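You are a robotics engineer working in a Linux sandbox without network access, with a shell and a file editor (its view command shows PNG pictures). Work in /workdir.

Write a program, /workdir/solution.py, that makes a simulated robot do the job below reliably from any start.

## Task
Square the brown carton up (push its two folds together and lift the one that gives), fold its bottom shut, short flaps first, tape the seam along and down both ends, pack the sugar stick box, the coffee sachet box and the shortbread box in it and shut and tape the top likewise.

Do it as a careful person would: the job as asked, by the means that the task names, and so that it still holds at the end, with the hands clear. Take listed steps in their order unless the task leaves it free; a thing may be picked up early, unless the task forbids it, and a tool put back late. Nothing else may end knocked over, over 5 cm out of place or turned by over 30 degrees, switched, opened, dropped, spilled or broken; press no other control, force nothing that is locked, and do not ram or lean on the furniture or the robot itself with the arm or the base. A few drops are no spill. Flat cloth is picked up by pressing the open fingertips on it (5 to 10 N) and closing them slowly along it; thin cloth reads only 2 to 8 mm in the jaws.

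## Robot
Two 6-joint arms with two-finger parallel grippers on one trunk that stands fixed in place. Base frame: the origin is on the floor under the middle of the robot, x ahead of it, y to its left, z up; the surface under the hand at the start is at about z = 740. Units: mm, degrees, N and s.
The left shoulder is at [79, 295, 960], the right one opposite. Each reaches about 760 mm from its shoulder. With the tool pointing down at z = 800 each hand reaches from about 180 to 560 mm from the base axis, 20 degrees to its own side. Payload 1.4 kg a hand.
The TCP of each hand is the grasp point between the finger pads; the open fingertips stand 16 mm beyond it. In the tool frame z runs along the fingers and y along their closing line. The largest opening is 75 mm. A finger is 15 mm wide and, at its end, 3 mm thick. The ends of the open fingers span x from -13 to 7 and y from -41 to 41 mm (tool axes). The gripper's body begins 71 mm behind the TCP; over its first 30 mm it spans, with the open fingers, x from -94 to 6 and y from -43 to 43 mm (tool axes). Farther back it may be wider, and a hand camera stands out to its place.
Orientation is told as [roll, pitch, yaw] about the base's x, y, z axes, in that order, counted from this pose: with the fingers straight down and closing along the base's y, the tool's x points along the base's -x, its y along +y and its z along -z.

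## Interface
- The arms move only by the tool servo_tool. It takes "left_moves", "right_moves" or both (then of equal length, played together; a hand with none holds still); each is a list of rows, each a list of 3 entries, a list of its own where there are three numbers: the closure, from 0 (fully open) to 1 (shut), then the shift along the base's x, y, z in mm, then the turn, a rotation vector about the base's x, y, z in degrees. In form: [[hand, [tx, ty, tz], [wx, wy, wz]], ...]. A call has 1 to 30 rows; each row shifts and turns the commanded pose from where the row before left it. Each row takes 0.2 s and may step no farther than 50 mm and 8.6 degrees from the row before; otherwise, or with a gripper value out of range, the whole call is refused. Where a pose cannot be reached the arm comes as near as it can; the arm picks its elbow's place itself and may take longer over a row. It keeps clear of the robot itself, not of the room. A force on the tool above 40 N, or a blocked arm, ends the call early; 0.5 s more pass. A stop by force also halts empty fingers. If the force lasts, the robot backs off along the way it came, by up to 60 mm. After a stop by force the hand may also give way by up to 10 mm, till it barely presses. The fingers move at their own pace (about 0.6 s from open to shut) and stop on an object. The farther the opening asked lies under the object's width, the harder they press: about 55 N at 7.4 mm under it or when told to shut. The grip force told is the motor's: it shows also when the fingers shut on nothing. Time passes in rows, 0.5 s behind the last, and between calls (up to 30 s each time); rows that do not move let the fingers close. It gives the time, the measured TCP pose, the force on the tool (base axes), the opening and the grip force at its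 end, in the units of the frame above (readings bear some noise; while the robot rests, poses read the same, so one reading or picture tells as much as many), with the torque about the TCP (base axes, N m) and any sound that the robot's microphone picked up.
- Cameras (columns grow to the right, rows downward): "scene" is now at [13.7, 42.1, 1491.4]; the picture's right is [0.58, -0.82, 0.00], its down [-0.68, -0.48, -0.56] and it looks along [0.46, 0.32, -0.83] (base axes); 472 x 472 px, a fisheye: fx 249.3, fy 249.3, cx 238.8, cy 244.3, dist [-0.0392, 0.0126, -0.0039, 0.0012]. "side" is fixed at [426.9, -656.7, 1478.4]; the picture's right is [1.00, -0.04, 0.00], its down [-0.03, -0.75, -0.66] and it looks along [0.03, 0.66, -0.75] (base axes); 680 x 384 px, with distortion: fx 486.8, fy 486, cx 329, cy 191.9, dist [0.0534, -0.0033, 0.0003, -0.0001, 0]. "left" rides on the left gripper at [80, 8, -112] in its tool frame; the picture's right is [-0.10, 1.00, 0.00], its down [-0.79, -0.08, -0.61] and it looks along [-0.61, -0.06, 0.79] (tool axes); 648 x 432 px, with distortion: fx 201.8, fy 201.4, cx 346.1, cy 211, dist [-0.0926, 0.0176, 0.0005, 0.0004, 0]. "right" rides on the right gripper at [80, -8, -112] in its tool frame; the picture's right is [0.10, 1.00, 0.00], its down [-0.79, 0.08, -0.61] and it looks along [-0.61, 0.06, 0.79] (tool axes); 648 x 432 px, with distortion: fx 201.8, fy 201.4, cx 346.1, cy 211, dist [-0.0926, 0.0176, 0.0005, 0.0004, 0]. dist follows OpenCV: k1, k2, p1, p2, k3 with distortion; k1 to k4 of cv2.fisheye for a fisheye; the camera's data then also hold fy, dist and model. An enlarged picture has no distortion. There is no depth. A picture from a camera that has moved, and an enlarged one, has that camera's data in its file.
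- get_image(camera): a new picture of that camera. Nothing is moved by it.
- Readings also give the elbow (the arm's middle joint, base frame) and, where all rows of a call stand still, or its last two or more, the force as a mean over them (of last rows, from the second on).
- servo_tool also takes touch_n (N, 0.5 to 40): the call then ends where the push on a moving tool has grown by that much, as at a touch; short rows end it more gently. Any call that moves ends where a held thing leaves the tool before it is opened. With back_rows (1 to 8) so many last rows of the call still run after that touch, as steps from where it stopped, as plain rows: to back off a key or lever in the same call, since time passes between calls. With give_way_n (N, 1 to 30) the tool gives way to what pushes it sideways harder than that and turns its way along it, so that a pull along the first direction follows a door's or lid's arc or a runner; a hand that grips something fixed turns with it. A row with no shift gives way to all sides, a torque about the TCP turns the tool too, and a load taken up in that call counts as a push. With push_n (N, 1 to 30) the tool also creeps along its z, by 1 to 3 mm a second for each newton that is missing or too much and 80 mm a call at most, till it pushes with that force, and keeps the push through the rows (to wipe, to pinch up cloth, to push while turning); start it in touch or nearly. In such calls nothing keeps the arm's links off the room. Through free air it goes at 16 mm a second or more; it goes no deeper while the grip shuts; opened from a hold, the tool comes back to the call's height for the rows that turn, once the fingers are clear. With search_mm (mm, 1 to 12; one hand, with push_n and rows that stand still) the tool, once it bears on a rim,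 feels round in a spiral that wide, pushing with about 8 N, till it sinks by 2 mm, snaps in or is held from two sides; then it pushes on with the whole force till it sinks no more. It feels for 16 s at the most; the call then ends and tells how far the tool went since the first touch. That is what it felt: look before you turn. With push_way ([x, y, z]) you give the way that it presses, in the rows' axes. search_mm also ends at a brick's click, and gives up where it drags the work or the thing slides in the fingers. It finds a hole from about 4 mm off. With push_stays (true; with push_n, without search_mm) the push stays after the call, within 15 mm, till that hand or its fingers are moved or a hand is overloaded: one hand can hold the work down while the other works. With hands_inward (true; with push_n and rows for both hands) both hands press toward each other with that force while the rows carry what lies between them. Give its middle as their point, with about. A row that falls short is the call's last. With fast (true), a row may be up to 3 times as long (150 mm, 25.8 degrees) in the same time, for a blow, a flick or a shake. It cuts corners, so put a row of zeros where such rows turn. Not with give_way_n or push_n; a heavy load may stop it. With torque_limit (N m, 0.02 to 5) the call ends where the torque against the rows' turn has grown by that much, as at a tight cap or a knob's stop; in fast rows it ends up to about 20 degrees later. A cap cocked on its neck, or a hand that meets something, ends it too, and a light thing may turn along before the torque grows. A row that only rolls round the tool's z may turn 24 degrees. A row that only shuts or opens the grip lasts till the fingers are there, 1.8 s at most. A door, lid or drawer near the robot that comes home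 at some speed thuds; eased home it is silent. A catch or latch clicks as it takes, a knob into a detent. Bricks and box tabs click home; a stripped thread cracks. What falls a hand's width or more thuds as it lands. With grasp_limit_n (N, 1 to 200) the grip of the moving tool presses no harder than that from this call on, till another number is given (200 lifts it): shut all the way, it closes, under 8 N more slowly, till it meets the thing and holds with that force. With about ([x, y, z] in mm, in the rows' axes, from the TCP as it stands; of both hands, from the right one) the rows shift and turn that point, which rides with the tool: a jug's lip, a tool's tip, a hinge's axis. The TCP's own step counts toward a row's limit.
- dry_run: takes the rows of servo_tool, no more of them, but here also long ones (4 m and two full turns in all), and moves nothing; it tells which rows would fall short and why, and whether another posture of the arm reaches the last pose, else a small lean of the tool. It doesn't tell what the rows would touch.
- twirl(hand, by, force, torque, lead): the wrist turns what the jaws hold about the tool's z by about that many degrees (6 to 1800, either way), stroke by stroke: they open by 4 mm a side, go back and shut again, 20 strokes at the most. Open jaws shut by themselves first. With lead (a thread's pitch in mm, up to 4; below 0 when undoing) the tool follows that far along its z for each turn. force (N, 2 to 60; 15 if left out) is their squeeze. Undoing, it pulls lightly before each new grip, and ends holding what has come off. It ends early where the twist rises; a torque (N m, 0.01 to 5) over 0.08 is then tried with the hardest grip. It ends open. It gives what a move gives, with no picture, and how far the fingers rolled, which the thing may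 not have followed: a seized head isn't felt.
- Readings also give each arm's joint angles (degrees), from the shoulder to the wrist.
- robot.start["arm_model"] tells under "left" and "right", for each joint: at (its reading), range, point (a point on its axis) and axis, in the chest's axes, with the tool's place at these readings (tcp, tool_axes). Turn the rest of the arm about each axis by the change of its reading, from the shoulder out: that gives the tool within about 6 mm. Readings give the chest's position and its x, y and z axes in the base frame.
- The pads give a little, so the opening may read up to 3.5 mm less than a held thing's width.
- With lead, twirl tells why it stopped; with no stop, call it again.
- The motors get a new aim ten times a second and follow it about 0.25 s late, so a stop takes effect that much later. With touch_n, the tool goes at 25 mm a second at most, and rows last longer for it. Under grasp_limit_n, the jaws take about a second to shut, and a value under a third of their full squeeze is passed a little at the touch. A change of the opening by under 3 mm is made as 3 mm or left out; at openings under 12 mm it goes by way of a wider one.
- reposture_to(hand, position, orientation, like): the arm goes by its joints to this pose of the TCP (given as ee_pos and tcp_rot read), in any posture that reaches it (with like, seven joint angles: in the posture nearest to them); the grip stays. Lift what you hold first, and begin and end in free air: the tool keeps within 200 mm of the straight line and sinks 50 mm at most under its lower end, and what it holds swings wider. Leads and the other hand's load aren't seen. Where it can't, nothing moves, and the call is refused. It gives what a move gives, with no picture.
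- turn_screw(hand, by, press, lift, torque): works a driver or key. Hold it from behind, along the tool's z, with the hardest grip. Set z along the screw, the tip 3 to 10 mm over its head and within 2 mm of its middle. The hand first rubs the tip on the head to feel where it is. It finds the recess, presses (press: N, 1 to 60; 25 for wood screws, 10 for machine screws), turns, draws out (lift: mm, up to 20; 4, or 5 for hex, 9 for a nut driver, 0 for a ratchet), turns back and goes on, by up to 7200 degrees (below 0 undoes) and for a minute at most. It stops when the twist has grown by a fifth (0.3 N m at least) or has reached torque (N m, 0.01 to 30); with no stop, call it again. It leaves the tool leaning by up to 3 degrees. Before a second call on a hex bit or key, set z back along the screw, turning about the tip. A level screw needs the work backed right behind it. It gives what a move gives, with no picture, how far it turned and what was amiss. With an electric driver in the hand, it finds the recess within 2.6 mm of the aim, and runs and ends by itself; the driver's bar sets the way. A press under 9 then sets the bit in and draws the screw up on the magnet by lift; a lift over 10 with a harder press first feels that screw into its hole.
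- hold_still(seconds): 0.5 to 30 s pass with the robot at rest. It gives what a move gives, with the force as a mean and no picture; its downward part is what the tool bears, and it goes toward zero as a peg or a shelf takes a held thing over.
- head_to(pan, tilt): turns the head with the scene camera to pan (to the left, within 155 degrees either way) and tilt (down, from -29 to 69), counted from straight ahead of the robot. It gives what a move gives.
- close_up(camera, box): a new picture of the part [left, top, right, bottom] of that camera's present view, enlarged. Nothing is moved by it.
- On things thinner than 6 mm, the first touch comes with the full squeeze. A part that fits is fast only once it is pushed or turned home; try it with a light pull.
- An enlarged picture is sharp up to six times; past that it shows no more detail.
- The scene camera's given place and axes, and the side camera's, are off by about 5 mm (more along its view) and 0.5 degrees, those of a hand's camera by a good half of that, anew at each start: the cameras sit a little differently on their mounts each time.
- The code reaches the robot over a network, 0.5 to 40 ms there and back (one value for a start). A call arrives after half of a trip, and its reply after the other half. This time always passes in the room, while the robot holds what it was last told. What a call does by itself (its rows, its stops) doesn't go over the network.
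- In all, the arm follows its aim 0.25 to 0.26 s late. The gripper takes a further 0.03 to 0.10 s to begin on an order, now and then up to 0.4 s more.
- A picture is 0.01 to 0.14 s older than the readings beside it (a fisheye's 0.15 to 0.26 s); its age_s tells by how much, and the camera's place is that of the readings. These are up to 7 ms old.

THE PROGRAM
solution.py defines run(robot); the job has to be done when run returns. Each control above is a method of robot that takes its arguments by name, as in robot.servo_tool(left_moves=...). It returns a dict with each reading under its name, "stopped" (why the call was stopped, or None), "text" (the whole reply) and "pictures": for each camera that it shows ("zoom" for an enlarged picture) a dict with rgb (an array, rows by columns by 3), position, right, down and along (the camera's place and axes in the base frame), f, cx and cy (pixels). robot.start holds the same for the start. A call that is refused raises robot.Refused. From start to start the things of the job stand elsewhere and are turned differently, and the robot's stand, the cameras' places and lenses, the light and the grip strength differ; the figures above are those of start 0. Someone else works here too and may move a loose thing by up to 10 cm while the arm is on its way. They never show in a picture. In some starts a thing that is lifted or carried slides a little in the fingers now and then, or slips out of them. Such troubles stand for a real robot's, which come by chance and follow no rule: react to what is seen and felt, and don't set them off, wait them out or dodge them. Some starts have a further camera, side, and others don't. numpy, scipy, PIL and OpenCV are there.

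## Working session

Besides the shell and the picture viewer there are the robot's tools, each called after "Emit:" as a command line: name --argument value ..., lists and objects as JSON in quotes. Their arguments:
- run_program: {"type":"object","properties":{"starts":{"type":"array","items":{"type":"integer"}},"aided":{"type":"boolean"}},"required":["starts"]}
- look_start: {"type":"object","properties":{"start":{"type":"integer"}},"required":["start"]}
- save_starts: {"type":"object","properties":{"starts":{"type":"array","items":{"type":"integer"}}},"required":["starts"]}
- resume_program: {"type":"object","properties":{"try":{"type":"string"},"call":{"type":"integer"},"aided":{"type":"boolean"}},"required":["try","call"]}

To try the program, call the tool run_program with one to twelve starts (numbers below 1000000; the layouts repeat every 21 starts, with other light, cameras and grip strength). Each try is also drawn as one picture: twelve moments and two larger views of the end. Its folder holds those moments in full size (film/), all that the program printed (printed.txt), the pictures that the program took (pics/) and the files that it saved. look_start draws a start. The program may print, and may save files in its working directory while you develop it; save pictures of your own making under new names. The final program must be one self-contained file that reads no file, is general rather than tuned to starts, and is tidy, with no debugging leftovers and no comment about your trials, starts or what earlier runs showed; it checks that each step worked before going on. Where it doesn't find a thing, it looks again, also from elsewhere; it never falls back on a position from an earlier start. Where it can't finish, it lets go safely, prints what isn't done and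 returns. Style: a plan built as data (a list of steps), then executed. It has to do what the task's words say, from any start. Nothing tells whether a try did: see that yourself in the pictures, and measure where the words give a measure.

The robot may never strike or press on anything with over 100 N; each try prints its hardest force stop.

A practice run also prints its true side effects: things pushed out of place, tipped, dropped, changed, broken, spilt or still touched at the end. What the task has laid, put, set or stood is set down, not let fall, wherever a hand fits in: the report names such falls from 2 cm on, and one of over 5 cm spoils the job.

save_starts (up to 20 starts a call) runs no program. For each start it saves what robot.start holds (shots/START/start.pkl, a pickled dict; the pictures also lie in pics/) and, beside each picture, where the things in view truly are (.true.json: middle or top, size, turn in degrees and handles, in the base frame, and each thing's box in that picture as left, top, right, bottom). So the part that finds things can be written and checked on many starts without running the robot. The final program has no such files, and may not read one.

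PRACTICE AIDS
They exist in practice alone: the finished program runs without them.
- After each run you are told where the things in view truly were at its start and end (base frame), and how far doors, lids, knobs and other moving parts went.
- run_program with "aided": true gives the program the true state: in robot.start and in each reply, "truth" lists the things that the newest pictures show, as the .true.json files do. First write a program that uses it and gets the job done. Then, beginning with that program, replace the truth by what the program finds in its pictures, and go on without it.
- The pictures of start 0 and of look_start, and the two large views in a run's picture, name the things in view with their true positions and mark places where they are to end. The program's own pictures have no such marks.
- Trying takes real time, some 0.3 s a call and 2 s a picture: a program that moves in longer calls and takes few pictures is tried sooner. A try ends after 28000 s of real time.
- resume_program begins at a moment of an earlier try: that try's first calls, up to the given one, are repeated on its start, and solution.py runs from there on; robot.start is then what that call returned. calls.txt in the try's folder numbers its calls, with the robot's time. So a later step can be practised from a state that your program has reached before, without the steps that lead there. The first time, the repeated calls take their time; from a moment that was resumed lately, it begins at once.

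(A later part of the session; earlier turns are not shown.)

```bash
cd /workdir; cat src/a_geom.py src/b_arms.py
```

```text
"""Square a flat carton up, tape its bottom, pack three boxes in it and tape its top."""
import re
from collections import Counter
from collections.abc import Callable
from contextlib import suppress
from dataclasses import dataclass, field, replace
from functools import cache, cached_property, partial
from itertools import product

import cv2
import numpy as np
from scipy.optimize import least_squares, minimize
from scipy.spatial.transform import Rotation

X, Y, Z = np.eye(3)
TABLE = 740.0


class Trouble(Exception):
    """A step did not go as planned."""


class Slipped(Trouble):
    """A held thing left the fingers."""


# ---------------------------------------------------------------- geometry

def cos_sin(degrees):
    return np.cos(np.radians(degrees)), np.sin(np.radians(degrees))


def unit(v):
    return np.asarray(v, float) / np.linalg.norm(v)


def rot(axis, degrees):
    return cv2.Rodrigues(unit(axis) * np.radians(degrees))[0]


def turn_between(start, end):
    """Rotation vector in degrees that takes one orientation to another."""
    return Rotation.from_matrix(end @ start.T).as_rotvec(degrees=True)


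def turned(vector):
    return cv2.Rodrigues(np.radians(np.asarray(vector, float)))[0]


def heading(v):
    return np.degrees(np.arctan2(v[1], v[0]))


def toward(degrees):
    return np.array([*cos_sin(degrees), 0.0])


def wrapped(degrees, period=360):
    return (degrees + period / 2) % period - period / 2


def lookup(x, table):
    """Interpolate the further columns of a table at x in its first column."""
    table = np.array(table, float)
    return [np.interp(x, table[:, 0], column) for column in table.T[1:]]


@cache
def lattice(count):
    return np.stack(np.meshgrid(*[np.linspace(-.5, .5, count)] * 3), -1).reshape(-1, 3)


@dataclass
class Box:
    centre: np.ndarray
    axes: np.ndarray
    size: np.ndarray

    def distance(self, points):
        d = abs((points - self.centre) @ self.axes) - np.asarray(self.size) / 2
        return np.linalg.norm(np.maximum(d, 0), axis=-1) + np.minimum(d.max(-1), 0)

    def points(self, count=2):
        return self.centre + (lattice(count) * self.size) @ self.axes.T


# ---------------------------------------------------------------- the carton

LENGTH, WIDTH, BOARD, FLAP = 240.0, 170.0, 3.5, 86.0
LONG_HINGE, SHORT_HINGE = 51.0, 47.0
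SIDES = ('left', 'right', 'front', 'back')


@dataclass
class Flap:
    hinge: np.ndarray
    up: np.ndarray
    inward: np.ndarray

    def along(self, angle):
        c, s = cos_sin(angle)
        return self.up * c + self.inward * s

    def outward(self, angle):
        c, s = cos_sin(angle)
        return self.up * s - self.inward * c


@dataclass
class Carton:
    """The carton as the robot faces it: a runs to the right, n from front to back, t to the end worked on."""
    x: float
    y: float
    yaw: float
    tip: float = 0.0
    corner: float = 90.0
    floored: bool = False
    flaps: dict = field(default_factory=lambda: dict.fromkeys(SIDES, 0.0))

    @property
    def a(self):
        return toward(self.yaw)

    @cached_property
    def axes(self):
        return rot(self.a, self.tip) @ rot(Z, self.yaw)

    @property
    def n(self):
        return self.axes[:, 1]

    @property
    def t(self):
        return self.axes[:, 2]

    @property
    def foot(self):
        """How far the carton reaches from its middle toward its other end."""
        return LONG_HINGE + (BOARD / 2 if self.floored else FLAP)

    @cached_property
    def centre(self):
        c, s = cos_sin(self.tip)
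        half = WIDTH / 2 * cos_sin(self.corner)[1] + BOARD
        return np.array([self.x, self.y, TABLE + self.foot * abs(c) + half * abs(s)])

    def standing_at(self, point):
        return replace(self, x=point[0], y=point[1])

    def between(self, other, share):
        """This carton, some share of the way to the place of another."""
        return replace(self, **{key: getattr(self, key) * (1 - share) + getattr(other, key) * share for key in ('x', 'y', 'yaw', 'tip')})

    def near(self, other, distance, angle):
        return np.hypot(self.x - other.x, self.y - other.y) < distance and abs(self.yaw - other.yaw) < angle

    def at(self, u=0.0, n=0.0, t=0.0):
        return self.centre + self.axes @ [u, n, t]

    def on_top(self, u=0.0, n=0.0, above=0.0):
        return self.at(u, n, LONG_HINGE + BOARD / 2 + above)

    def tumbled(self):
        """The other ways in which the carton may have come to rest."""
        if self.flaps['back'] == 90 and not self.floored:
            return [Carton(self.x, self.y, self.yaw, 90, floored=True)]
        if self.corner < 30 or any(self.flaps.values()):
            return []
        bottom_up = Carton(self.x, self.y, self.yaw, flaps=dict.fromkeys(SIDES, 90.0))
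        return [replace(self, tip=90 - self.tip)] + [bottom_up] * (self.floored and self.tip == 90)

    def flap(self, side, end=1):
        a, n, t = self.axes.T
        c, s = cos_sin(self.corner)
        across, sign = a * c + n * s, 1 if side in ('right', 'back') else -1
        if side in ('left', 'right'):
            hinge, inward = sign * LENGTH / 2 * a + end * SHORT_HINGE * t, sign * (n * c - a * s)
        else:
            hinge, inward = sign * WIDTH / 2 * across + end * LONG_HINGE * t, -sign * n
        return Flap(self.centre + hinge - inward * BOARD / 2, end * t, inward)

    def tape(self):
        """The corners of the strips of tape that the head camera can see."""
        def strip(start, end):
            return np.array([self.at(u, n, t) for u, t in (start, end) for n in (-24, 24)])

        wall, top = -LENGTH / 2 - BOARD, LONG_HINGE + BOARD / 2
        strips = [strip((wall, -top), (wall, 60 - top))] * self.floored
        return strips + [strip((wall, top), (wall, top - 60)), strip((wall, top), (-wall, top))] * (self.flaps['back'] == 90)

    def panels(self):
        boxes = []
        for side in SIDES:
            span, half = (WIDTH, SHORT_HINGE) if side in ('left', 'right') else (LENGTH, LONG_HINGE)
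            top = self.flap(side)
            hinge = np.cross(top.up, top.inward)
            parts = [(top, 0, -2 * half, span), (top, self.flaps[side], FLAP, span - 6),
                     (self.flap(side, -1), 90 * self.floored, FLAP, span - 6)]
            for flap, angle, reach, breadth in parts:
                along, out = flap.along(angle), flap.outward(angle)
                boxes.append(Box(flap.hinge + along * reach / 2, np.array([hinge, along, out]).T,
                                 np.array([breadth, abs(reach), BOARD])))
        return boxes


# ---------------------------------------------------------------- the hands

DOWN = np.diag([-1.0, 1.0, -1.0])
TIP = np.array([0.0, 0.0, 16.0])
OPEN, PARTED, HALF, SHUT = 0.0, 0.33, 0.5, 1.0
JAWS = 75.0


@dataclass
class Pose:
    """Where a hand is to be, how far shut, and the force and torque it is to exert there."""
    p: np.ndarray
    R: np.ndarray
    grip: float = SHUT
    wrench: np.ndarray = field(default_factory=lambda: np.zeros(6))

    def shifted(self, by):
        return replace(self, p=self.p + by)

    def backed(self, by):
        return self.shifted(-by * self.R[:, 2])

    def gripping(self, grip):
        return replace(self, grip=grip)

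    def pushing(self, force, at=TIP):
        return replace(self, wrench=self.wrench + np.r_[force, np.cross(self.R @ at / 1000, force)])

    def relaxed(self):
        return replace(self, wrench=np.zeros(6))


def pointing(z, x):
    z = unit(z)
    x = unit(x - z * (x @ z))
    return np.c_[x, np.cross(z, x), z]


def tilted(direction, tilt, roll=0.0):
    """Fingers tilted from straight down toward a heading, then rolled about themselves."""
    return rot(Z, direction) @ rot(Y, -tilt) @ DOWN @ rot(Z, roll)


def placed(point, R, spot=TIP, grip=SHUT):
    """The pose that has a spot of the hand at a point."""
    return Pose(point - R @ spot, R, grip)


def finger_outline(lengths):
    share = (16 - np.array(lengths, float)) / 81
    return np.array([[x, y, 16 - 81 * k] for k in share for x in (-8 - 86 * k, 7 - k) for y in (-3 - 6 * k, 3 + 6 * k)])


FINGERS = finger_outline(np.linspace(16, -40, 29))
FINGERTIP = finger_outline([16, 10])


def touching(point, direction, R):
    """Shut fingertips just touching a surface at a point, coming along a direction."""
    pose = placed(point, R, np.array([0, 0, 13.0]))
    return pose.shifted(-direction * ((pose.p + FINGERTIP @ R.T - point) @ direction).max())


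def pinching(flap, angle, offset, slant, radius=62):
    """Jaws astride a flap, offset along its hinge and slanted along it (a vector as long as the angle)."""
    c, s = cos_sin(np.linalg.norm(slant))
    along, way = flap.along(angle), unit(slant)
    return Pose(flap.hinge + radius * along + offset, pointing(way * s - along * c, -way * c - along * s))


def pressing(flap, angle, radius, offset, R, force=0.0, gap=0.0, grip=SHUT):
    """Fingers on the outside of a flap; the force is that which it would take near the flap's rim."""
    along, out = flap.along(angle), flap.outward(angle)
    pose = placed(flap.hinge + radius * along + offset, R, TIP, grip)
    outline = FINGERS + np.sign(FINGERS) * Y * JAWS * (1 - grip) / 2
    points = pose.p + outline @ R.T - flap.hinge
    heights = np.where(points @ along < FLAP, points @ out, np.inf)
    first = heights.argmin()
    return pose.shifted(out * (1 + gap - heights[first])).pushing(-out * force * 72 / (points[first] @ along), outline[first])


# ---------------------------------------------------------------- the arms

JOINT_LOW = np.array([-148, -88, 14, -88, 2, -118.0])
JOINT_HIGH = np.array([173, 118, 175, 88, 178, 118.0])
JOINT_STIFFNESS = np.array([80, 80, 80, 15, 12, 10.0])
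UPPER_ARM, FOREARM, WRIST_LINK = 264.0, np.array([245.0, 0.0, 60.0]), 74.0
WRIST_TO_TCP = np.array([44.0, 0.0, 166.3])
FLANGE = np.array([[0, 0, 1.0], [0, 1, 0], [-1, 0, 0]])
SHELF = Box(np.array([0, 0, 835.0]), np.eye(3), np.array([310, 1000, 44]))
TABLE_TOP = Box(np.array([700, 0, TABLE - 50]), np.eye(3), np.array([1040, 3000, 100]))


class Arm:
    """Kinematics, softness and bulk of one arm, and what it was last told."""

    def __init__(self, side):
        self.side, self.sign = side, -1 if side == 'left' else 1
        self.base = np.array([60, -300.0 * self.sign, 960])
        self.pose = self.aim = None
        self.unload()

    def unload(self):
        self.load, self.weight, self.mass_centre = np.zeros((0, 4)), 0.0, np.zeros(3)

    def chain(self, q):
        """The TCP's place and axes, and each joint's place and axis."""
        R = rot(Z, self.sign * q[0])
        places, axes = [self.base, self.base + R @ [20, 0, 0]], [self.sign * Z] + [R[:, 1]] * 3
        for angle, link in ((q[1], UPPER_ARM * Z), (q[2] - 90, FOREARM), (q[3], WRIST_LINK * X)):
            R = R @ rot(Y, angle)
            places.append(places[-1] + R @ link)
        axes.append(-self.sign * R[:, 2])
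        R = R @ rot(Z, -self.sign * (q[4] - 90))
        axes.append(self.sign * R[:, 0])
        R = R @ rot(X, self.sign * q[5]) @ FLANGE
        return places[-1] + R @ WRIST_TO_TCP, R, np.array(places + places[-1:]), np.array(axes)

    def joints(self, pose):
        """Joint angles for a pose; beyond reach, the elbow's angle falls below its range."""
        wrist = pose.p - pose.R @ WRIST_TO_TCP - self.base
        swing = heading(wrist)
        M = rot(Z, -swing) @ pose.R @ FLANGE.T
        pitch = wrapped(np.degrees(np.arctan2(-M[2, 0], M[0, 0])) - 60) + 60
        c, s = cos_sin(pitch)
        out, up = np.hypot(*wrist[:2]) - 20 - WRIST_LINK * c, wrist[2] + WRIST_LINK * s
        fore, span = np.linalg.norm(FOREARM), np.hypot(out, up)
        bend = np.arccos(np.clip((span ** 2 - UPPER_ARM ** 2 - fore ** 2) / (2 * UPPER_ARM * fore), -1, 1))
        lift = np.degrees(np.arctan2(out, up) - np.arctan2(fore * np.sin(bend), UPPER_ARM + fore * np.cos(bend)))
        elbow = np.degrees(bend + np.arctan2(FOREARM[2], FOREARM[0])) - max(0.0, span - UPPER_ARM - fore)
        return np.array([self.sign * swing, lift, elbow, pitch + 90 - lift - elbow,
                         90 - self.sign * np.degrees(np.arcsin(np.clip(M[1, 0], -1, 1))),
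                         self.sign * np.degrees(np.arctan2(-M[1, 2], M[1, 1]))])

    def margin(self, pose):
        """Degrees left to the nearest joint limit."""
        q = self.joints(pose)
        return np.minimum(q - JOINT_LOW, JOINT_HIGH - q).min()

    def command(self, pose):
        """The aim beyond a pose that makes the soft joints exert the pose's wrench there."""
        q = self.joints(pose)
        if self.margin(pose) < 0:
            raise Trouble(f'the {self.side} hand cannot reach {pose.p.round()}')
        _, _, places, axes = self.chain(q)
        torque = (axes * (pose.wrench[3:] + np.cross((pose.p - places) / 1000, pose.wrench[:3]))).sum(1)
        q = np.clip(q + np.degrees(torque / JOINT_STIFFNESS), JOINT_LOW + 1, JOINT_HIGH - 1)
        return Pose(*self.chain(q)[:2], pose.grip)

    def firmly(self, pose, direction, most=22.0, stretch=88.0):
        """A pose that pushes as hard as the arm can without counting as blocked."""
        give = np.linalg.norm(self.command(pose.pushing(10 * direction)).p - pose.p) / 10
        return pose.pushing(direction * min(most, stretch / give))

    def bearing(self, pose):
        return pose.pushing(self.weight * Z, self.mass_centre)

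    def eased(self, pose, spot=np.zeros(3), spare=8.0):
        """The pose, tilted outward about a spot of the hand as far as it takes to reach it."""
        axis = np.cross(pose.p - self.base, Z)
        options = [placed(pose.p + pose.R @ spot, rot(axis, tilt) @ pose.R, spot, pose.grip) for tilt in range(0, 60, 2)]
        return next((option for option in options if self.margin(option) > spare), pose)

    def balls(self, q, grip):
        """Balls (x, y, z, radius) that cover the hand, its load and the arm."""
        p, R, places, _ = self.chain(q)
        half = JAWS * (1 - grip) / 2
        finger = [(0, 1, 9, 8), (-8, 3, -8, 13), (-4, 4, -33, 12), (-35, 6, -33, 19), (-4, 4, -58, 12),
                  (-45, 5, -58, 21), (-80, 3, -60, 13)]
        hand = [(x, side * (half + y), z, r) for x, y, z, r in finger for side in (-1, 1)]
        hand += [(x, y, -86, 20) for x in (-78, -44, -10) for y in (-27, 0, 27)]
        hand += [(-44, 0, -130, 33), (88, -8 * self.sign, -122, 21), (35, 0, -130, 14)]
        hand = np.r_[np.array(hand, float), self.load]
        elbow, bend, wrist = places[2:5]
        links = [(*wrist, 45), (*bend, 45)] + [(*(bend + (elbow - bend) * k), 42) for k in (.25, .5, .75, 1)]
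        return np.r_[np.c_[p + hand[:, :3] @ R.T, hand[:, 3]], links]

    def clearance(self, path, grip, boxes, others):
        """Least gap between the arm at each of some joint angles and boxes or other balls."""
        balls = np.array([self.balls(q, grip) for q in path])
        centres, radii = balls[..., :3], balls[..., 3]
        offset = centres - self.base
        column = np.hypot(np.maximum(np.hypot(offset[..., 0], offset[..., 1]) - 62, 0), np.maximum(offset[..., 2] - 30, 0))
        gaps = [column] + [box.distance(centres) for box in [SHELF, TABLE_TOP, *boxes]]
        gaps.append((np.linalg.norm(centres[:, :, None] - others[:, :3], axis=-1) - others[:, 3]).min(-1) - 25)
        return (np.min(gaps, 0) - radii).min(1)


def joint_line(start, end, step=4.0):
    return np.linspace(start, end, int(abs((end - start) * [2, 2, 1.5, 1, 1, .7]).max() / step) + 2)


def find_route(start, end, clear):
    """Joint angles from start to end, by a few random detours if the direct way is not clear."""
    if clear(start, end):
        return [start, end]
    random = np.random.default_rng(0)
    trees = [[[start]], [[end]]]
    for attempt in range(600):
        grown, other = trees[attempt % 2], trees[1 - attempt % 2]
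        branch = grown[random.integers(len(grown)) if attempt % 4 > 1 else 0]
        aim = other[0][0] if random.random() < .5 else branch[-1]
        via = branch[-1] + (aim - branch[-1]) * random.random() + random.normal(size=6) * random.uniform(4, 25)
        via = np.clip(via, JOINT_LOW + 8, JOINT_HIGH - 8)
        if not clear(branch[-1], via):
            continue
        grown.append(branch + [via])
        for meeting in sorted(other, key=lambda b: np.linalg.norm(b[-1] - via))[:2]:
            if clear(via, meeting[-1]):
                route = (grown[-1] + meeting[::-1])[::1 if attempt % 2 == 0 else -1]
                for i in range(len(route) - 2, 0, -1):
                    if clear(route[i - 1], route[i + 1]):
                        del route[i]
                return route
    return None


class Body:
    """Moves the two arms and keeps the latest readings."""

    def __init__(self, robot):
        self.robot, self.reading, self.sounds = robot, robot.start, ''
        self.left, self.right = self.arms = Arm('left'), Arm('right')
        for arm in self.arms:
            self.resync(arm, 1 - self.opening(arm) / JAWS)

    def call(self, name, **arguments):
        try:
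            reply = getattr(self.robot, name)(**arguments)
        except self.robot.Refused as refusal:
            raise Trouble(f'{name} was refused ({refusal})') from None
        if 'left_ee_pos' in reply:
            self.reading = reply
        self.sounds += ''.join(line for line in reply['text'].split('\n') if 'heard' in line)
        return reply

    def opening(self, arm):
        return self.reading[arm.side + '_grip_width']

    def measured(self, arm):
        R = Rotation.from_euler('xyz', self.reading[arm.side + '_tcp_rot'], degrees=True).as_matrix() @ DOWN
        return Pose(np.array(self.reading[arm.side + '_ee_pos'], float), R, 1 - self.opening(arm) / JAWS)

    def balls(self):
        hands = {arm: self.measured(arm) for arm in self.arms}
        return np.concatenate([arm.balls(arm.joints(hand), hand.grip) for arm, hand in hands.items()])

    def resync(self, arm, grip):
        arm.pose = arm.aim = self.measured(arm).gripping(float(np.clip(grip, 0, 1)))

    def wait(self, seconds):
        self.call('hold_still', seconds=seconds)

    def play(self, paths, step, turn, options):
        """Play the lists of poses in paths together; gives why it ended early, if it did, and at which pose."""
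        rows, aims, stage = {arm: [] for arm in paths}, {arm: [arm.aim] for arm in paths}, []
        for i in range(max(map(len, paths.values()))):
            goals = {arm: arm.command(path[min(i, len(path) - 1)]) for arm, path in paths.items()}
            steps = {arm: (goal.p - aims[arm][-1].p, turn_between(aims[arm][-1].R, goal.R)) for arm, goal in goals.items()}
            count = int(max(max(np.linalg.norm(d) / step, np.linalg.norm(w) / turn) for d, w in steps.values())) + 1
            stage += [i] * count
            for arm, (d, w) in steps.items():
                for _ in range(count):
                    rows[arm].append([float(goals[arm].grip), (d / count).tolist(), (w / count).tolist()])
                    aims[arm].append(Pose(aims[arm][-1].p + d / count, turned(w / count) @ aims[arm][-1].R, goals[arm].grip))
        for first in range(0, len(stage), 30):
            reply = self.call('servo_tool', **{arm.side + '_moves': rows[arm][first:first + 30] for arm in paths}, **options)
            row = re.search(r'row (\d+)', reply['stopped'] or '')
            last = min(first + (int(row[1]) if row else 30), len(stage))
            for arm in paths:
                arm.aim = aims[arm][last]
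            if reply['stopped'] or 'out of reach' in reply['text']:
                for arm in self.arms if reply['stopped'] else paths:
                    self.resync(arm, arm.aim.grip)
                return reply['stopped'] or 'a pose was out of reach', stage[last - 1]
        for arm, path in paths.items():
            arm.pose = path[-1]
        return None, None

    def move(self, paths, step=20.0, turn=7.0, **options):
        """Lead arms through their lists of poses, going on once, more slowly, after a stop.

        A stop relaxes both arms, so an idle one has to take up its push again."""
        idle = {arm: [arm.pose] for arm in self.arms if arm not in paths and arm.pose.wrench.any()}
        for pace in (step, step * .6):
            reason, stage = self.play(paths, pace, turn, options)
            if not reason:
                return
            if idle:
                self.play(idle, 20, 7, {})
            if 'left the tool' in reason:
                raise Slipped('the held thing has left the fingers')
            paths = {arm: path[min(stage + ('reach' in reason), len(path) - 1):] for arm, path in paths.items()}
        raise Trouble(reason)

    def go(self, arm, *path, **options):
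        self.move({arm: path}, **options)

    def route(self, arm, goal, boxes):
        """Poses that take an arm to a goal clear of the boxes and of the other arm."""
        other = self.arms[arm is self.left]
        others = np.r_[other.balls(other.joints(other.aim), other.aim.grip), other.balls(other.joints(other.pose), other.aim.grip)]
        start, end = arm.joints(arm.pose), arm.joints(goal)
        if arm.margin(goal) < 0:
            raise Trouble(f'the {arm.side} hand cannot reach {goal.p.round()}')
        grip = min(arm.pose.grip, goal.grip)
        at_start, at_end = arm.clearance([start, end], grip, boxes, others)

        def clear(a, b):
            line = joint_line(a, b)
            need = np.minimum(at_start - 2 + abs(line - start).max(1) / 2, at_end - 2 + abs(line - end).max(1) / 2)
            return (arm.clearance(line, grip, boxes, others) > np.minimum(need, 22)).all()

        corners = find_route(start, end, clear)
        if corners is None:
            raise Trouble(f'no clear way for the {arm.side} hand')
        poses = [Pose(*arm.chain(q)[:2], goal.grip) for a, b in zip(corners, corners[1:]) for q in joint_line(a, b, 7)[1:]]
        return [arm.bearing(pose) for pose in poses]

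    def travel(self, arm, goal, boxes):
        self.go(arm, *self.route(arm, goal, boxes), step=35, turn=8.4)
```

```bash
cd /workdir; cat src/c_things.py
```

```text
# ---------------------------------------------------------------- the goods and the tape gun

GOODS = {'sugar stick box': (125, 52, 36), 'coffee sachet box': (115, 54, 40), 'shortbread box': (135, 50, 34)}
GOODS_WEIGHT = 2.2
GUN_SIZE = np.array([307, 125, 58.0])
GUN_GRIP, GUN_ROLL, GUN_ROLLER, GUN_MASS = np.array([[-45, -19, 0], [37, 9.5, 0], [141.5, -50.5, 0], [30, 0, -3]])
GUN_WEIGHT, ROLLER_RADIUS = 4.0, 12.0
GUN_BALLS = np.array([(37 + 26 * c, 9.5 + 26 * s, 0, 32) for c, s in map(cos_sin, range(0, 360, 60))]
                     + [(u, -19, 0, 17) for u in (-138, -108, -78)] + [(130, -40, 0, 28), (100, -30, 0, 30)])
FROM_BEHIND = rot(Y, -40) @ DOWN
FROM_AHEAD = rot(Y, -15) @ pointing(-Z, X)


def on_table(x, y, yaw, size):
    return Box(np.array([x, y, TABLE + size[2] / 2]), rot(Z, yaw), np.array(size, float))


def place_of(box):
    return [*box.centre[:2], heading(box.axes[:, 0])]


def gun_outline(centre, axes):
    """The roll, the tape from it round the roller, and the handle."""
    def drum(u, v, radius):
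        return np.array([[u + radius * c, v + radius * s, w] for c, s in map(cos_sin, range(0, 360, 18)) for w in (-24, 28)])

    handle = Box(np.array([-88, -19, 0]), np.eye(3), np.array([130, 20, 28]))
    return [centre + part @ axes.T for part in (drum(*GUN_ROLL[:2], 53), np.r_[drum(*GUN_ROLLER[:2], 12), drum(48, -42, 1)], handle.points())]


def gun_grasp(gun, hold):
    return Pose(gun.centre + gun.axes @ GUN_GRIP, gun.axes @ hold)


def in_hand(points, hold):
    """Points of the gun in the axes of the hand that holds it."""
    return (points - GUN_GRIP) @ hold


def hanging(draw, lean):
    """The gun's axes, roller down, with its handle leaning toward the way it is drawn."""
    c, s = cos_sin(lean)
    u, v = -Z * c - draw * s, Z * s - draw * c
    return np.c_[u, v, np.cross(u, v)]
```

```bash
cd /workdir; cat src/d_eyes.py src/f_run.py
```

```text
# ---------------------------------------------------------------- seeing

# log(red / green) and log(green / blue) of each material, less those of the table's wood
COLOURS = {'wood': (0, 0), 'card': (.08, .09), 'grey': (-.12, -.23), 'blue': (-.5, -.62), 'green': (-.55, .13),
           'red': (.65, -.13), 'orange': (.27, .52)}
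GOODS_COLOURS = dict(zip(GOODS, ('blue', 'red', 'green')))
WHOLE_TABLE = on_table(530, -70, 0, (620, 1250, 10))
GOODS_SIDE = on_table(520, 150, 0, (660, 900, 60))
SHELF_EDGES = (-76.0, 164.0), 432.0, 857.0


def climb(score, start, steps, rounds=200):
    """The parameters near a start at which a score is highest, and that score."""
    simplex = np.asarray(start, float) + np.r_[np.zeros((1, len(steps))), np.diag(steps)]
    best = minimize(lambda p: -score(p), start, method='Nelder-Mead',
                    options=dict(initial_simplex=simplex, xatol=.25, fatol=np.inf, maxfev=rounds))
    return best.x, -best.fun


@dataclass
class Room:
    front: float
    left: float
    fixtures: list


class View:
    """An enlarged picture of the head camera, and the material that each of its pixels shows."""

    def __init__(self, picture, mount, wood=None, balls=()):
        self.given = picture['position'], np.c_[picture['right'], picture['down'], picture['along']]
        self.middle, self.focal = np.array([picture['cx'], picture['cy']]), picture['f']
        red, green, blue = cv2.split(np.log(cv2.GaussianBlur(picture['rgb'].astype(np.float32), (0, 0), 1.1) + 3))
        self.light, self.tone = green, np.dstack([red - green, green - blue])
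        self.wood, self.balls = wood, balls
        self.remount(mount)

    def remount(self, mount):
        """Allow for the camera's shift and turn on its mount."""
        position, axes = self.given
        self.position, self.axes = position + axes @ mount[:3], axes @ turned(mount[3:])

    def pixels(self, points):
        local = (points - self.position) @ self.axes
        return self.middle + self.focal * local[..., :2] / local[..., 2:]

    def at_height(self, pixels, z):
        rays = np.insert((pixels - self.middle) / self.focal, 2, 1, -1) @ self.axes.T
        return self.position + rays * (z - self.position[2]) / rays[..., 2:]

    def sample(self, image, points):
        return cv2.remap(image.astype(np.float32), self.pixels(points).astype(np.float32), None, cv2.INTER_LINEAR)

    def cover(self, solids):
        """The pixels that convex solids, each given by its corners, take up."""
        mask = np.zeros(self.light.shape, np.uint8)
        for solid in solids:
            cv2.fillConvexPoly(mask, cv2.convexHull((self.pixels(solid) * 16).astype(np.int32)), 1, shift=4)
        return mask

    @cached_property
    def material(self):
        return np.argmin([((self.tone - self.wood[:2] - colour) ** 2).sum(2) for colour in COLOURS.values()], 0)

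    def shows(self, *materials):
        return np.isin(self.material, [list(COLOURS).index(name) for name in materials])

    def dark(self):
        return self.shows('grey', 'wood') & (self.light < self.wood[2] - .55)

    @cached_property
    def hidden(self):
        """The pixels that show the robot's arms."""
        near = np.zeros(self.light.shape, np.uint8)
        for ball in self.balls:
            depth = (ball[:3] - self.position) @ self.axes[:, 2]
            if depth > 100:
                cv2.circle(near, self.pixels(ball[:3]).astype(int), int(1.25 * (ball[3] + 12) * self.focal / depth), 1, -1)
        return cv2.dilate(near & (self.shows('grey') | self.dark()), np.ones((5, 5))) > 0

    def cardness(self):
        """From -1 on wood to 1 on card, which is a little redder for its yellowness."""
        redness = np.clip((self.tone - self.wood[:2]) @ [1, -.45] / .019 - 1, -1, 1)
        redness = np.where(self.light < self.wood[2] - .6, np.maximum(redness, 0), redness)
        return np.select([self.hidden, self.shows('wood', 'card'), self.shows('grey')], [0, redness, -1], 0)

    def colouring(self, *materials):
        """1 on these materials and the print on them, 0 on grey and on the arms, and -1 elsewhere."""
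        colour = np.array(COLOURS[materials[0]])
        faint = self.shows('wood', 'card', 'orange') & ((self.tone - self.wood[:2]) @ colour > .3 * colour @ colour)
        mask = cv2.morphologyEx(np.uint8(self.shows(*materials) | faint), cv2.MORPH_CLOSE, np.ones((7, 7)))
        return np.select([mask > 0, self.shows('grey') | self.hidden], [1.0, 0], -1)

    def total(self, evidence, solids):
        mask = self.cover(solids)
        return cv2.mean(evidence, mask)[0] * cv2.countNonZero(mask)

    def patches(self, mask, z, most=3):
        """The middles and headings, at a height, of the largest patches of a mask that lie over the table."""
        mask = cv2.morphologyEx(mask.astype(np.uint8), cv2.MORPH_CLOSE, np.ones((3, 3)))
        outlines = cv2.findContours(cv2.morphologyEx(mask, cv2.MORPH_OPEN, np.ones((5, 5))), cv2.RETR_EXTERNAL, cv2.CHAIN_APPROX_NONE)[0]
        found = []
        for outline in sorted(outlines, key=cv2.contourArea, reverse=True):
            middle, sides, angle = cv2.minAreaRect(self.at_height(outline[:, 0], z)[:, :2].astype(np.float32))
            if WHOLE_TABLE.distance(np.array([*middle, TABLE])) < 60:
                found.append([*middle, angle + 90 * (sides[0] < sides[1])])
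        return found[:most]

    def fit(self, evidence, outline, starts, steps, guess=None):
        """The parameters at which an outline covers the most evidence, and that evidence; None if it is too little.

        A guess stands as long as the picture shows nothing against it."""
        def score(parameters):
            return self.total(evidence, outline(parameters))

        tries = [climb(score, start, 2 * np.array(steps), 20 * len(steps)) for start in starts + [guess] if start is not None]
        if not tries:
            return None, 0
        best, total = climb(score, max(tries, key=lambda found: found[1])[0], steps)
        area = self.cover(outline(best)).sum()
        if total > .15 * area:
            return best, total
        if guess is not None and self.total(1.0 * self.hidden, outline(guess)) > .5 * area and score(guess) > -.05 * area:
            return guess, 0
        return None, 0


class Eyes:
    """Finds things by laying their outlines over the head camera's pictures."""

    def __init__(self, body):
        self.body, self.mount = body, np.zeros(6)
        self.wide = self.wood = None

    def face(self, pan):
        self.body.call('head_to', pan=pan, tilt=52)
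        self.wide = self.body.call('get_image', camera='scene')['pictures']['scene']

    def look(self, points):
        """An enlarged picture that takes in some points."""
        wide = self.wide
        local = (points - wide['position']) @ np.c_[wide['right'], wide['down'], wide['along']]
        flat = local[:, :2] / local[:, 2:]
        corners = (flat.min(0) + flat.max(0)) / 2 + np.array([[-1], [1]]) * max(np.ptp(flat, axis=0).max() / 2, .17)
        off = np.linalg.norm(corners, axis=1, keepdims=True)
        box = np.clip([wide['cx'], wide['cy']] + wide['f'] * corners * np.arctan(off) / off, 0, len(wide['rgb']) - 1)
        picture = self.body.call('close_up', camera='scene', box=box.astype(int).ravel().tolist())['pictures']['zoom']
        return View(picture, self.mount, self.wood, self.body.balls())

    def learn_wood(self):
        """Take the table's colour, which all other colours are told against."""
        patch = on_table(500, 200, 0, (260, 460, 1)).points()
        view = self.look(patch)
        inside = view.cover([patch]) > 0
        self.wood = np.r_[np.median(view.tone[inside], 0), np.median(view.light[inside])]

    def calibrate(self):
        """Find how the camera sits on its mount from the edges of the robot's own shelf."""
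        (rear, front), half, top = SHELF_EDGES
        sightings = []
        for side in (-1, 1):
            view = self.look(np.array([[x, y * side, top] for x in (rear - 30, front + 30) for y in (80, half + 30)]))
            lengthwise, crosswise = np.outer(np.arange(90, half - 25, 6), side * Y), np.outer(np.arange(rear + 20, front - 15, 3), X)
            for outward, reach, places in ((X, front, lengthwise), (-X, -rear, lengthwise), (side * Y, half, crosswise)):
                lines = places[:, None] + top * Z + (reach + np.arange(-34, 34, .5))[:, None] * outward
                rise = cv2.GaussianBlur(np.gradient(view.sample(view.light + 2 * view.tone[..., 1], lines), axis=1), (5, 3), 0)
                rise = cv2.GaussianBlur(rise, (0, 1), 3)
                peaks = (rise > .022) & (rise == cv2.dilate(rise, np.ones((1, 9))))
                rows, at = np.arange(len(lines)), peaks.argmax(1)
                plain = at > 10
                sightings.append((view, outward, reach, view.pixels(lines[rows, at][plain])))

        def misfit(mount):
            errors = [mount / [5, 5, 8, .5, .5, .5]]
            for view, outward, reach, pixels in sightings:
                view.remount(mount)
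                errors.append((view.at_height(pixels, top) @ outward - reach) / 2)
            return np.concatenate(errors)

        rough = least_squares(misfit, self.mount, loss='soft_l1').x
        self.mount = least_squares(misfit, rough, loss='cauchy', f_scale=.5).x

    def room(self):
        """The table's front and left edges, and the leaflet that stands on it."""
        view = self.look(on_table(560, 50, 0, (760, 1200, 10)).points())

        def extent(start, way, along):
            grid = start + np.arange(0, 300, 4)[:, None, None] * way + along[None]
            wooden = view.shows('wood', 'card') & (view.light > self.wood[2] - .3)
            return start + 4 * way * np.argmax(np.r_[view.sample(wooden, grid).mean(1) < .3, True])

        front = extent(np.array([420, 0, TABLE]), -X, np.outer(np.arange(-400, 400, 10), Y))[0]
        left = extent(np.array([front, 330, TABLE]), Y, np.outer(np.arange(40, 300, 5), X))[1]
        paper = view.shows('grey') & (view.light > self.wood[2] - .1) & ~view.hidden
        xs, ys = np.arange(560, 900, 10), np.arange(-550, 400, 10)
        white = view.sample(paper, np.stack(np.broadcast_arrays(xs[:, None], ys[None], TABLE), -1)) > .5
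        hits = np.argwhere(cv2.morphologyEx(white.astype(np.uint8), cv2.MORPH_OPEN, np.ones((1, 3))))
        if not len(hits):
            return Room(front, left, [])
        hits = hits[hits[:, 0] < hits[0, 0] + 12]
        near, low, high = xs[hits[0, 0]], ys[hits[:, 1].min()], ys[hits[:, 1].max()]
        return Room(front, left, [on_table(near + 70, (low + high) / 2, 0, (150, high - low + 20, 210))])

    def carton(self, guess, anywhere):
        """The carton, which is flat if there is no guess. An open one may have been tipped over or stood up."""
        view = self.look((WHOLE_TABLE if anywhere else on_table(guess.x, guess.y, 0, (480, 480, 180))).points())
        evidence, tape, found = view.cardness(), 1.0 * view.shows('orange'), []
        kinds = [guess, *guess.tumbled()] if guess else [Carton(0, 0, -90, 90, 2)]
        for kind in kinds:
            in_sight = not kind.tip or not view.total(1.0 * view.hidden, [panel.points() for panel in kind.panels()])
            names = ['x', 'y', 'yaw'] + ['corner'] * (kind.corner > 30 and not kind.floored and not kind.flaps['front'] and in_sight)

            def posed(parameters):
                return replace(kind, **dict(zip(names, map(float, parameters))))

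            patches = view.patches(evidence > 0, kind.centre[2], 1)
            if kind.corner < 30:
                starts = [[x, y, wrapped(yaw + 90, 180) - 90] for x, y, yaw in patches]
            else:
                starts = [[x, y, kind.yaw + turn, 90][:len(names)] for x, y, _ in patches for turn in (0, -35, 35)]
            best, total = view.fit(evidence, lambda p: [panel.points() for panel in posed(p).panels()], starts,
                                   (6, 6, 3, 4)[:len(names)], [getattr(kind, name) for name in names] if kind is guess else None)
            if best is not None:
                found.append((total + 10 * view.total(tape, posed(best).tape()), posed(best)))
        return max(found, key=lambda option: option[0])[1] if found else None

    def bare_seam(self, carton):
        """How much of the seam, along the top and down the left end, shows no tape."""
        view = self.look(on_table(carton.x, carton.y, carton.yaw, (LENGTH + 40, WIDTH + 40, 2 * (carton.centre[2] - TABLE) + 50)).points())
        spots = [(u, 0) for u in range(-110, 111, 10)] + [(-LENGTH / 2 - BOARD, -down) for down in range(10, 51, 10)]

        def redness(offsets):
            return np.median(view.sample(view.tone[..., 0], np.array([[carton.on_top(u, n, t) for n in offsets] for u, t in spots])), 1)

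        print('   tint', (100 * (redness(range(-10, 11, 2)) - redness((-60, -55, -50, 50, 55, 60)))).round())
        return 10 * int((redness(range(-10, 11, 2)) < redness((-60, -55, -50, 50, 55, 60)) + .06).sum())

    def shows_inside(self, carton, name):
        """Whether a box is to be seen through the open top of the carton."""
        mouth = Box(carton.at(t=LONG_HINGE + FLAP), carton.axes, np.array([LENGTH, WIDTH, 0]) * .9).points()
        view = self.look(np.r_[mouth, mouth - 100 * Z])
        area = view.cover([on_table(carton.x, carton.y, carton.yaw, (*GOODS[name][:2], 0)).points()]).sum()
        print('   inside', name, round(view.total(1.0 * view.shows(GOODS_COLOURS[name]), [mouth]) / area, 2))
        return view.total(1.0 * view.shows(GOODS_COLOURS[name]), [mouth]) > .15 * area

    def goods(self, guesses, anywhere):
        """The named boxes, lying on the table, if all of them are found."""
        view = self.look(GOODS_SIDE.points() if anywhere else
                         np.concatenate([on_table(*box.centre[:2], 0, (340, 340, 40)).points() for box in guesses.values()]))
        goods, side = {}, view.cover([GOODS_SIDE.points()])
        for name, guess in guesses.items():
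            evidence, size = view.colouring(GOODS_COLOURS[name]) * side, GOODS[name]
            best, _ = view.fit(evidence, lambda p: [on_table(*p, size).points()], view.patches(evidence > 0, TABLE + size[2] / 2),
                               (3, 3, 4), guess and place_of(guess))
            if best is None:
                return None
            goods[name] = on_table(*best, size)
        return goods

    def gun(self, guess, anywhere):
        """The gun, lying on the table."""
        view = self.look((WHOLE_TABLE if anywhere else on_table(*guess.centre[:2], 0, (440, 440, 50))).points())
        evidence = view.colouring('red', 'orange')

        def outline(parameters):
            gun = on_table(*parameters, GUN_SIZE)
            return gun_outline(gun.centre, gun.axes)

        starts = [[*(np.array([x, y, 0]) - rot(Z, yaw) @ GUN_ROLL)[:2], yaw]
                  for x, y, _ in view.patches(view.shows('orange'), TABLE + GUN_SIZE[2] / 2) for yaw in range(-180, 180, 20)]
        starts.sort(key=lambda start: -view.total(evidence, outline(start)))
        best, _ = view.fit(evidence, outline, starts[:3], (4, 4, 4), guess and place_of(guess))
        return None if best is None else on_table(*best, GUN_SIZE)

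    def roller(self, hand, point, axes, height):
        """The place of the held gun's roller, known to be at a height, and the gun's axes."""
        view = self.look(np.array([point - 80 * Z, hand.p + 50 * Z]))
        stroke = np.zeros((201, 201), np.uint8)
        half = np.subtract(*view.pixels(np.array([point, point + 40 * Z]))).astype(int)
        cv2.line(stroke, 100 - half, 100 + half, 1)
        # closing along the gun bridges the gleam on the tape
        framed = np.pad(view.colouring('red', 'orange'), 100, constant_values=-1)
        evidence = cv2.morphologyEx(framed, cv2.MORPH_CLOSE, stroke)[100:-100, 100:-100]

        def posed(p):
            return np.array([p[0], p[1], height]), turned(p[2:]) @ axes

        def outline(p):
            place, turned_axes = posed(p)
            return gun_outline(place - turned_axes @ GUN_ROLLER, turned_axes)

        def score(p):
            place, turned_axes = posed(p)
            stray = (place + turned_axes @ (GUN_GRIP - GUN_ROLLER) - hand.p) @ turned_axes / [10, 4, 8]
            return view.total(evidence, outline(p)) - 40 * (stray @ stray + ((p[2:] / [5, 5, 2]) ** 2).sum())

        best = np.r_[point[:2], 0, 0, 0]
        for step in (8, 4, 2):
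            best, total = climb(score, best, step * np.array([1, 1, .4, .4, .4]), 300)
        return posed(best) if total > .25 * view.cover(outline(best)).sum() else None
TRIES = 4


def run(robot):
    job, steps, troubles = Job(robot), list(PLAN), Counter()
    while steps:
        step = steps[0]
        try:
            step.action(job)
            del steps[0]
        except Trouble as trouble:
            print(f'Could not {step.name}: {trouble}.')
            job.let_go()
            troubles[step] += 1
            if troubles[step] == TRIES:
                print('Not done:', ', '.join(step.name for step in dict.fromkeys(steps)) + '.')
                return
            steps[:0] = step.lead_up
    print('The carton is packed and taped.')
```

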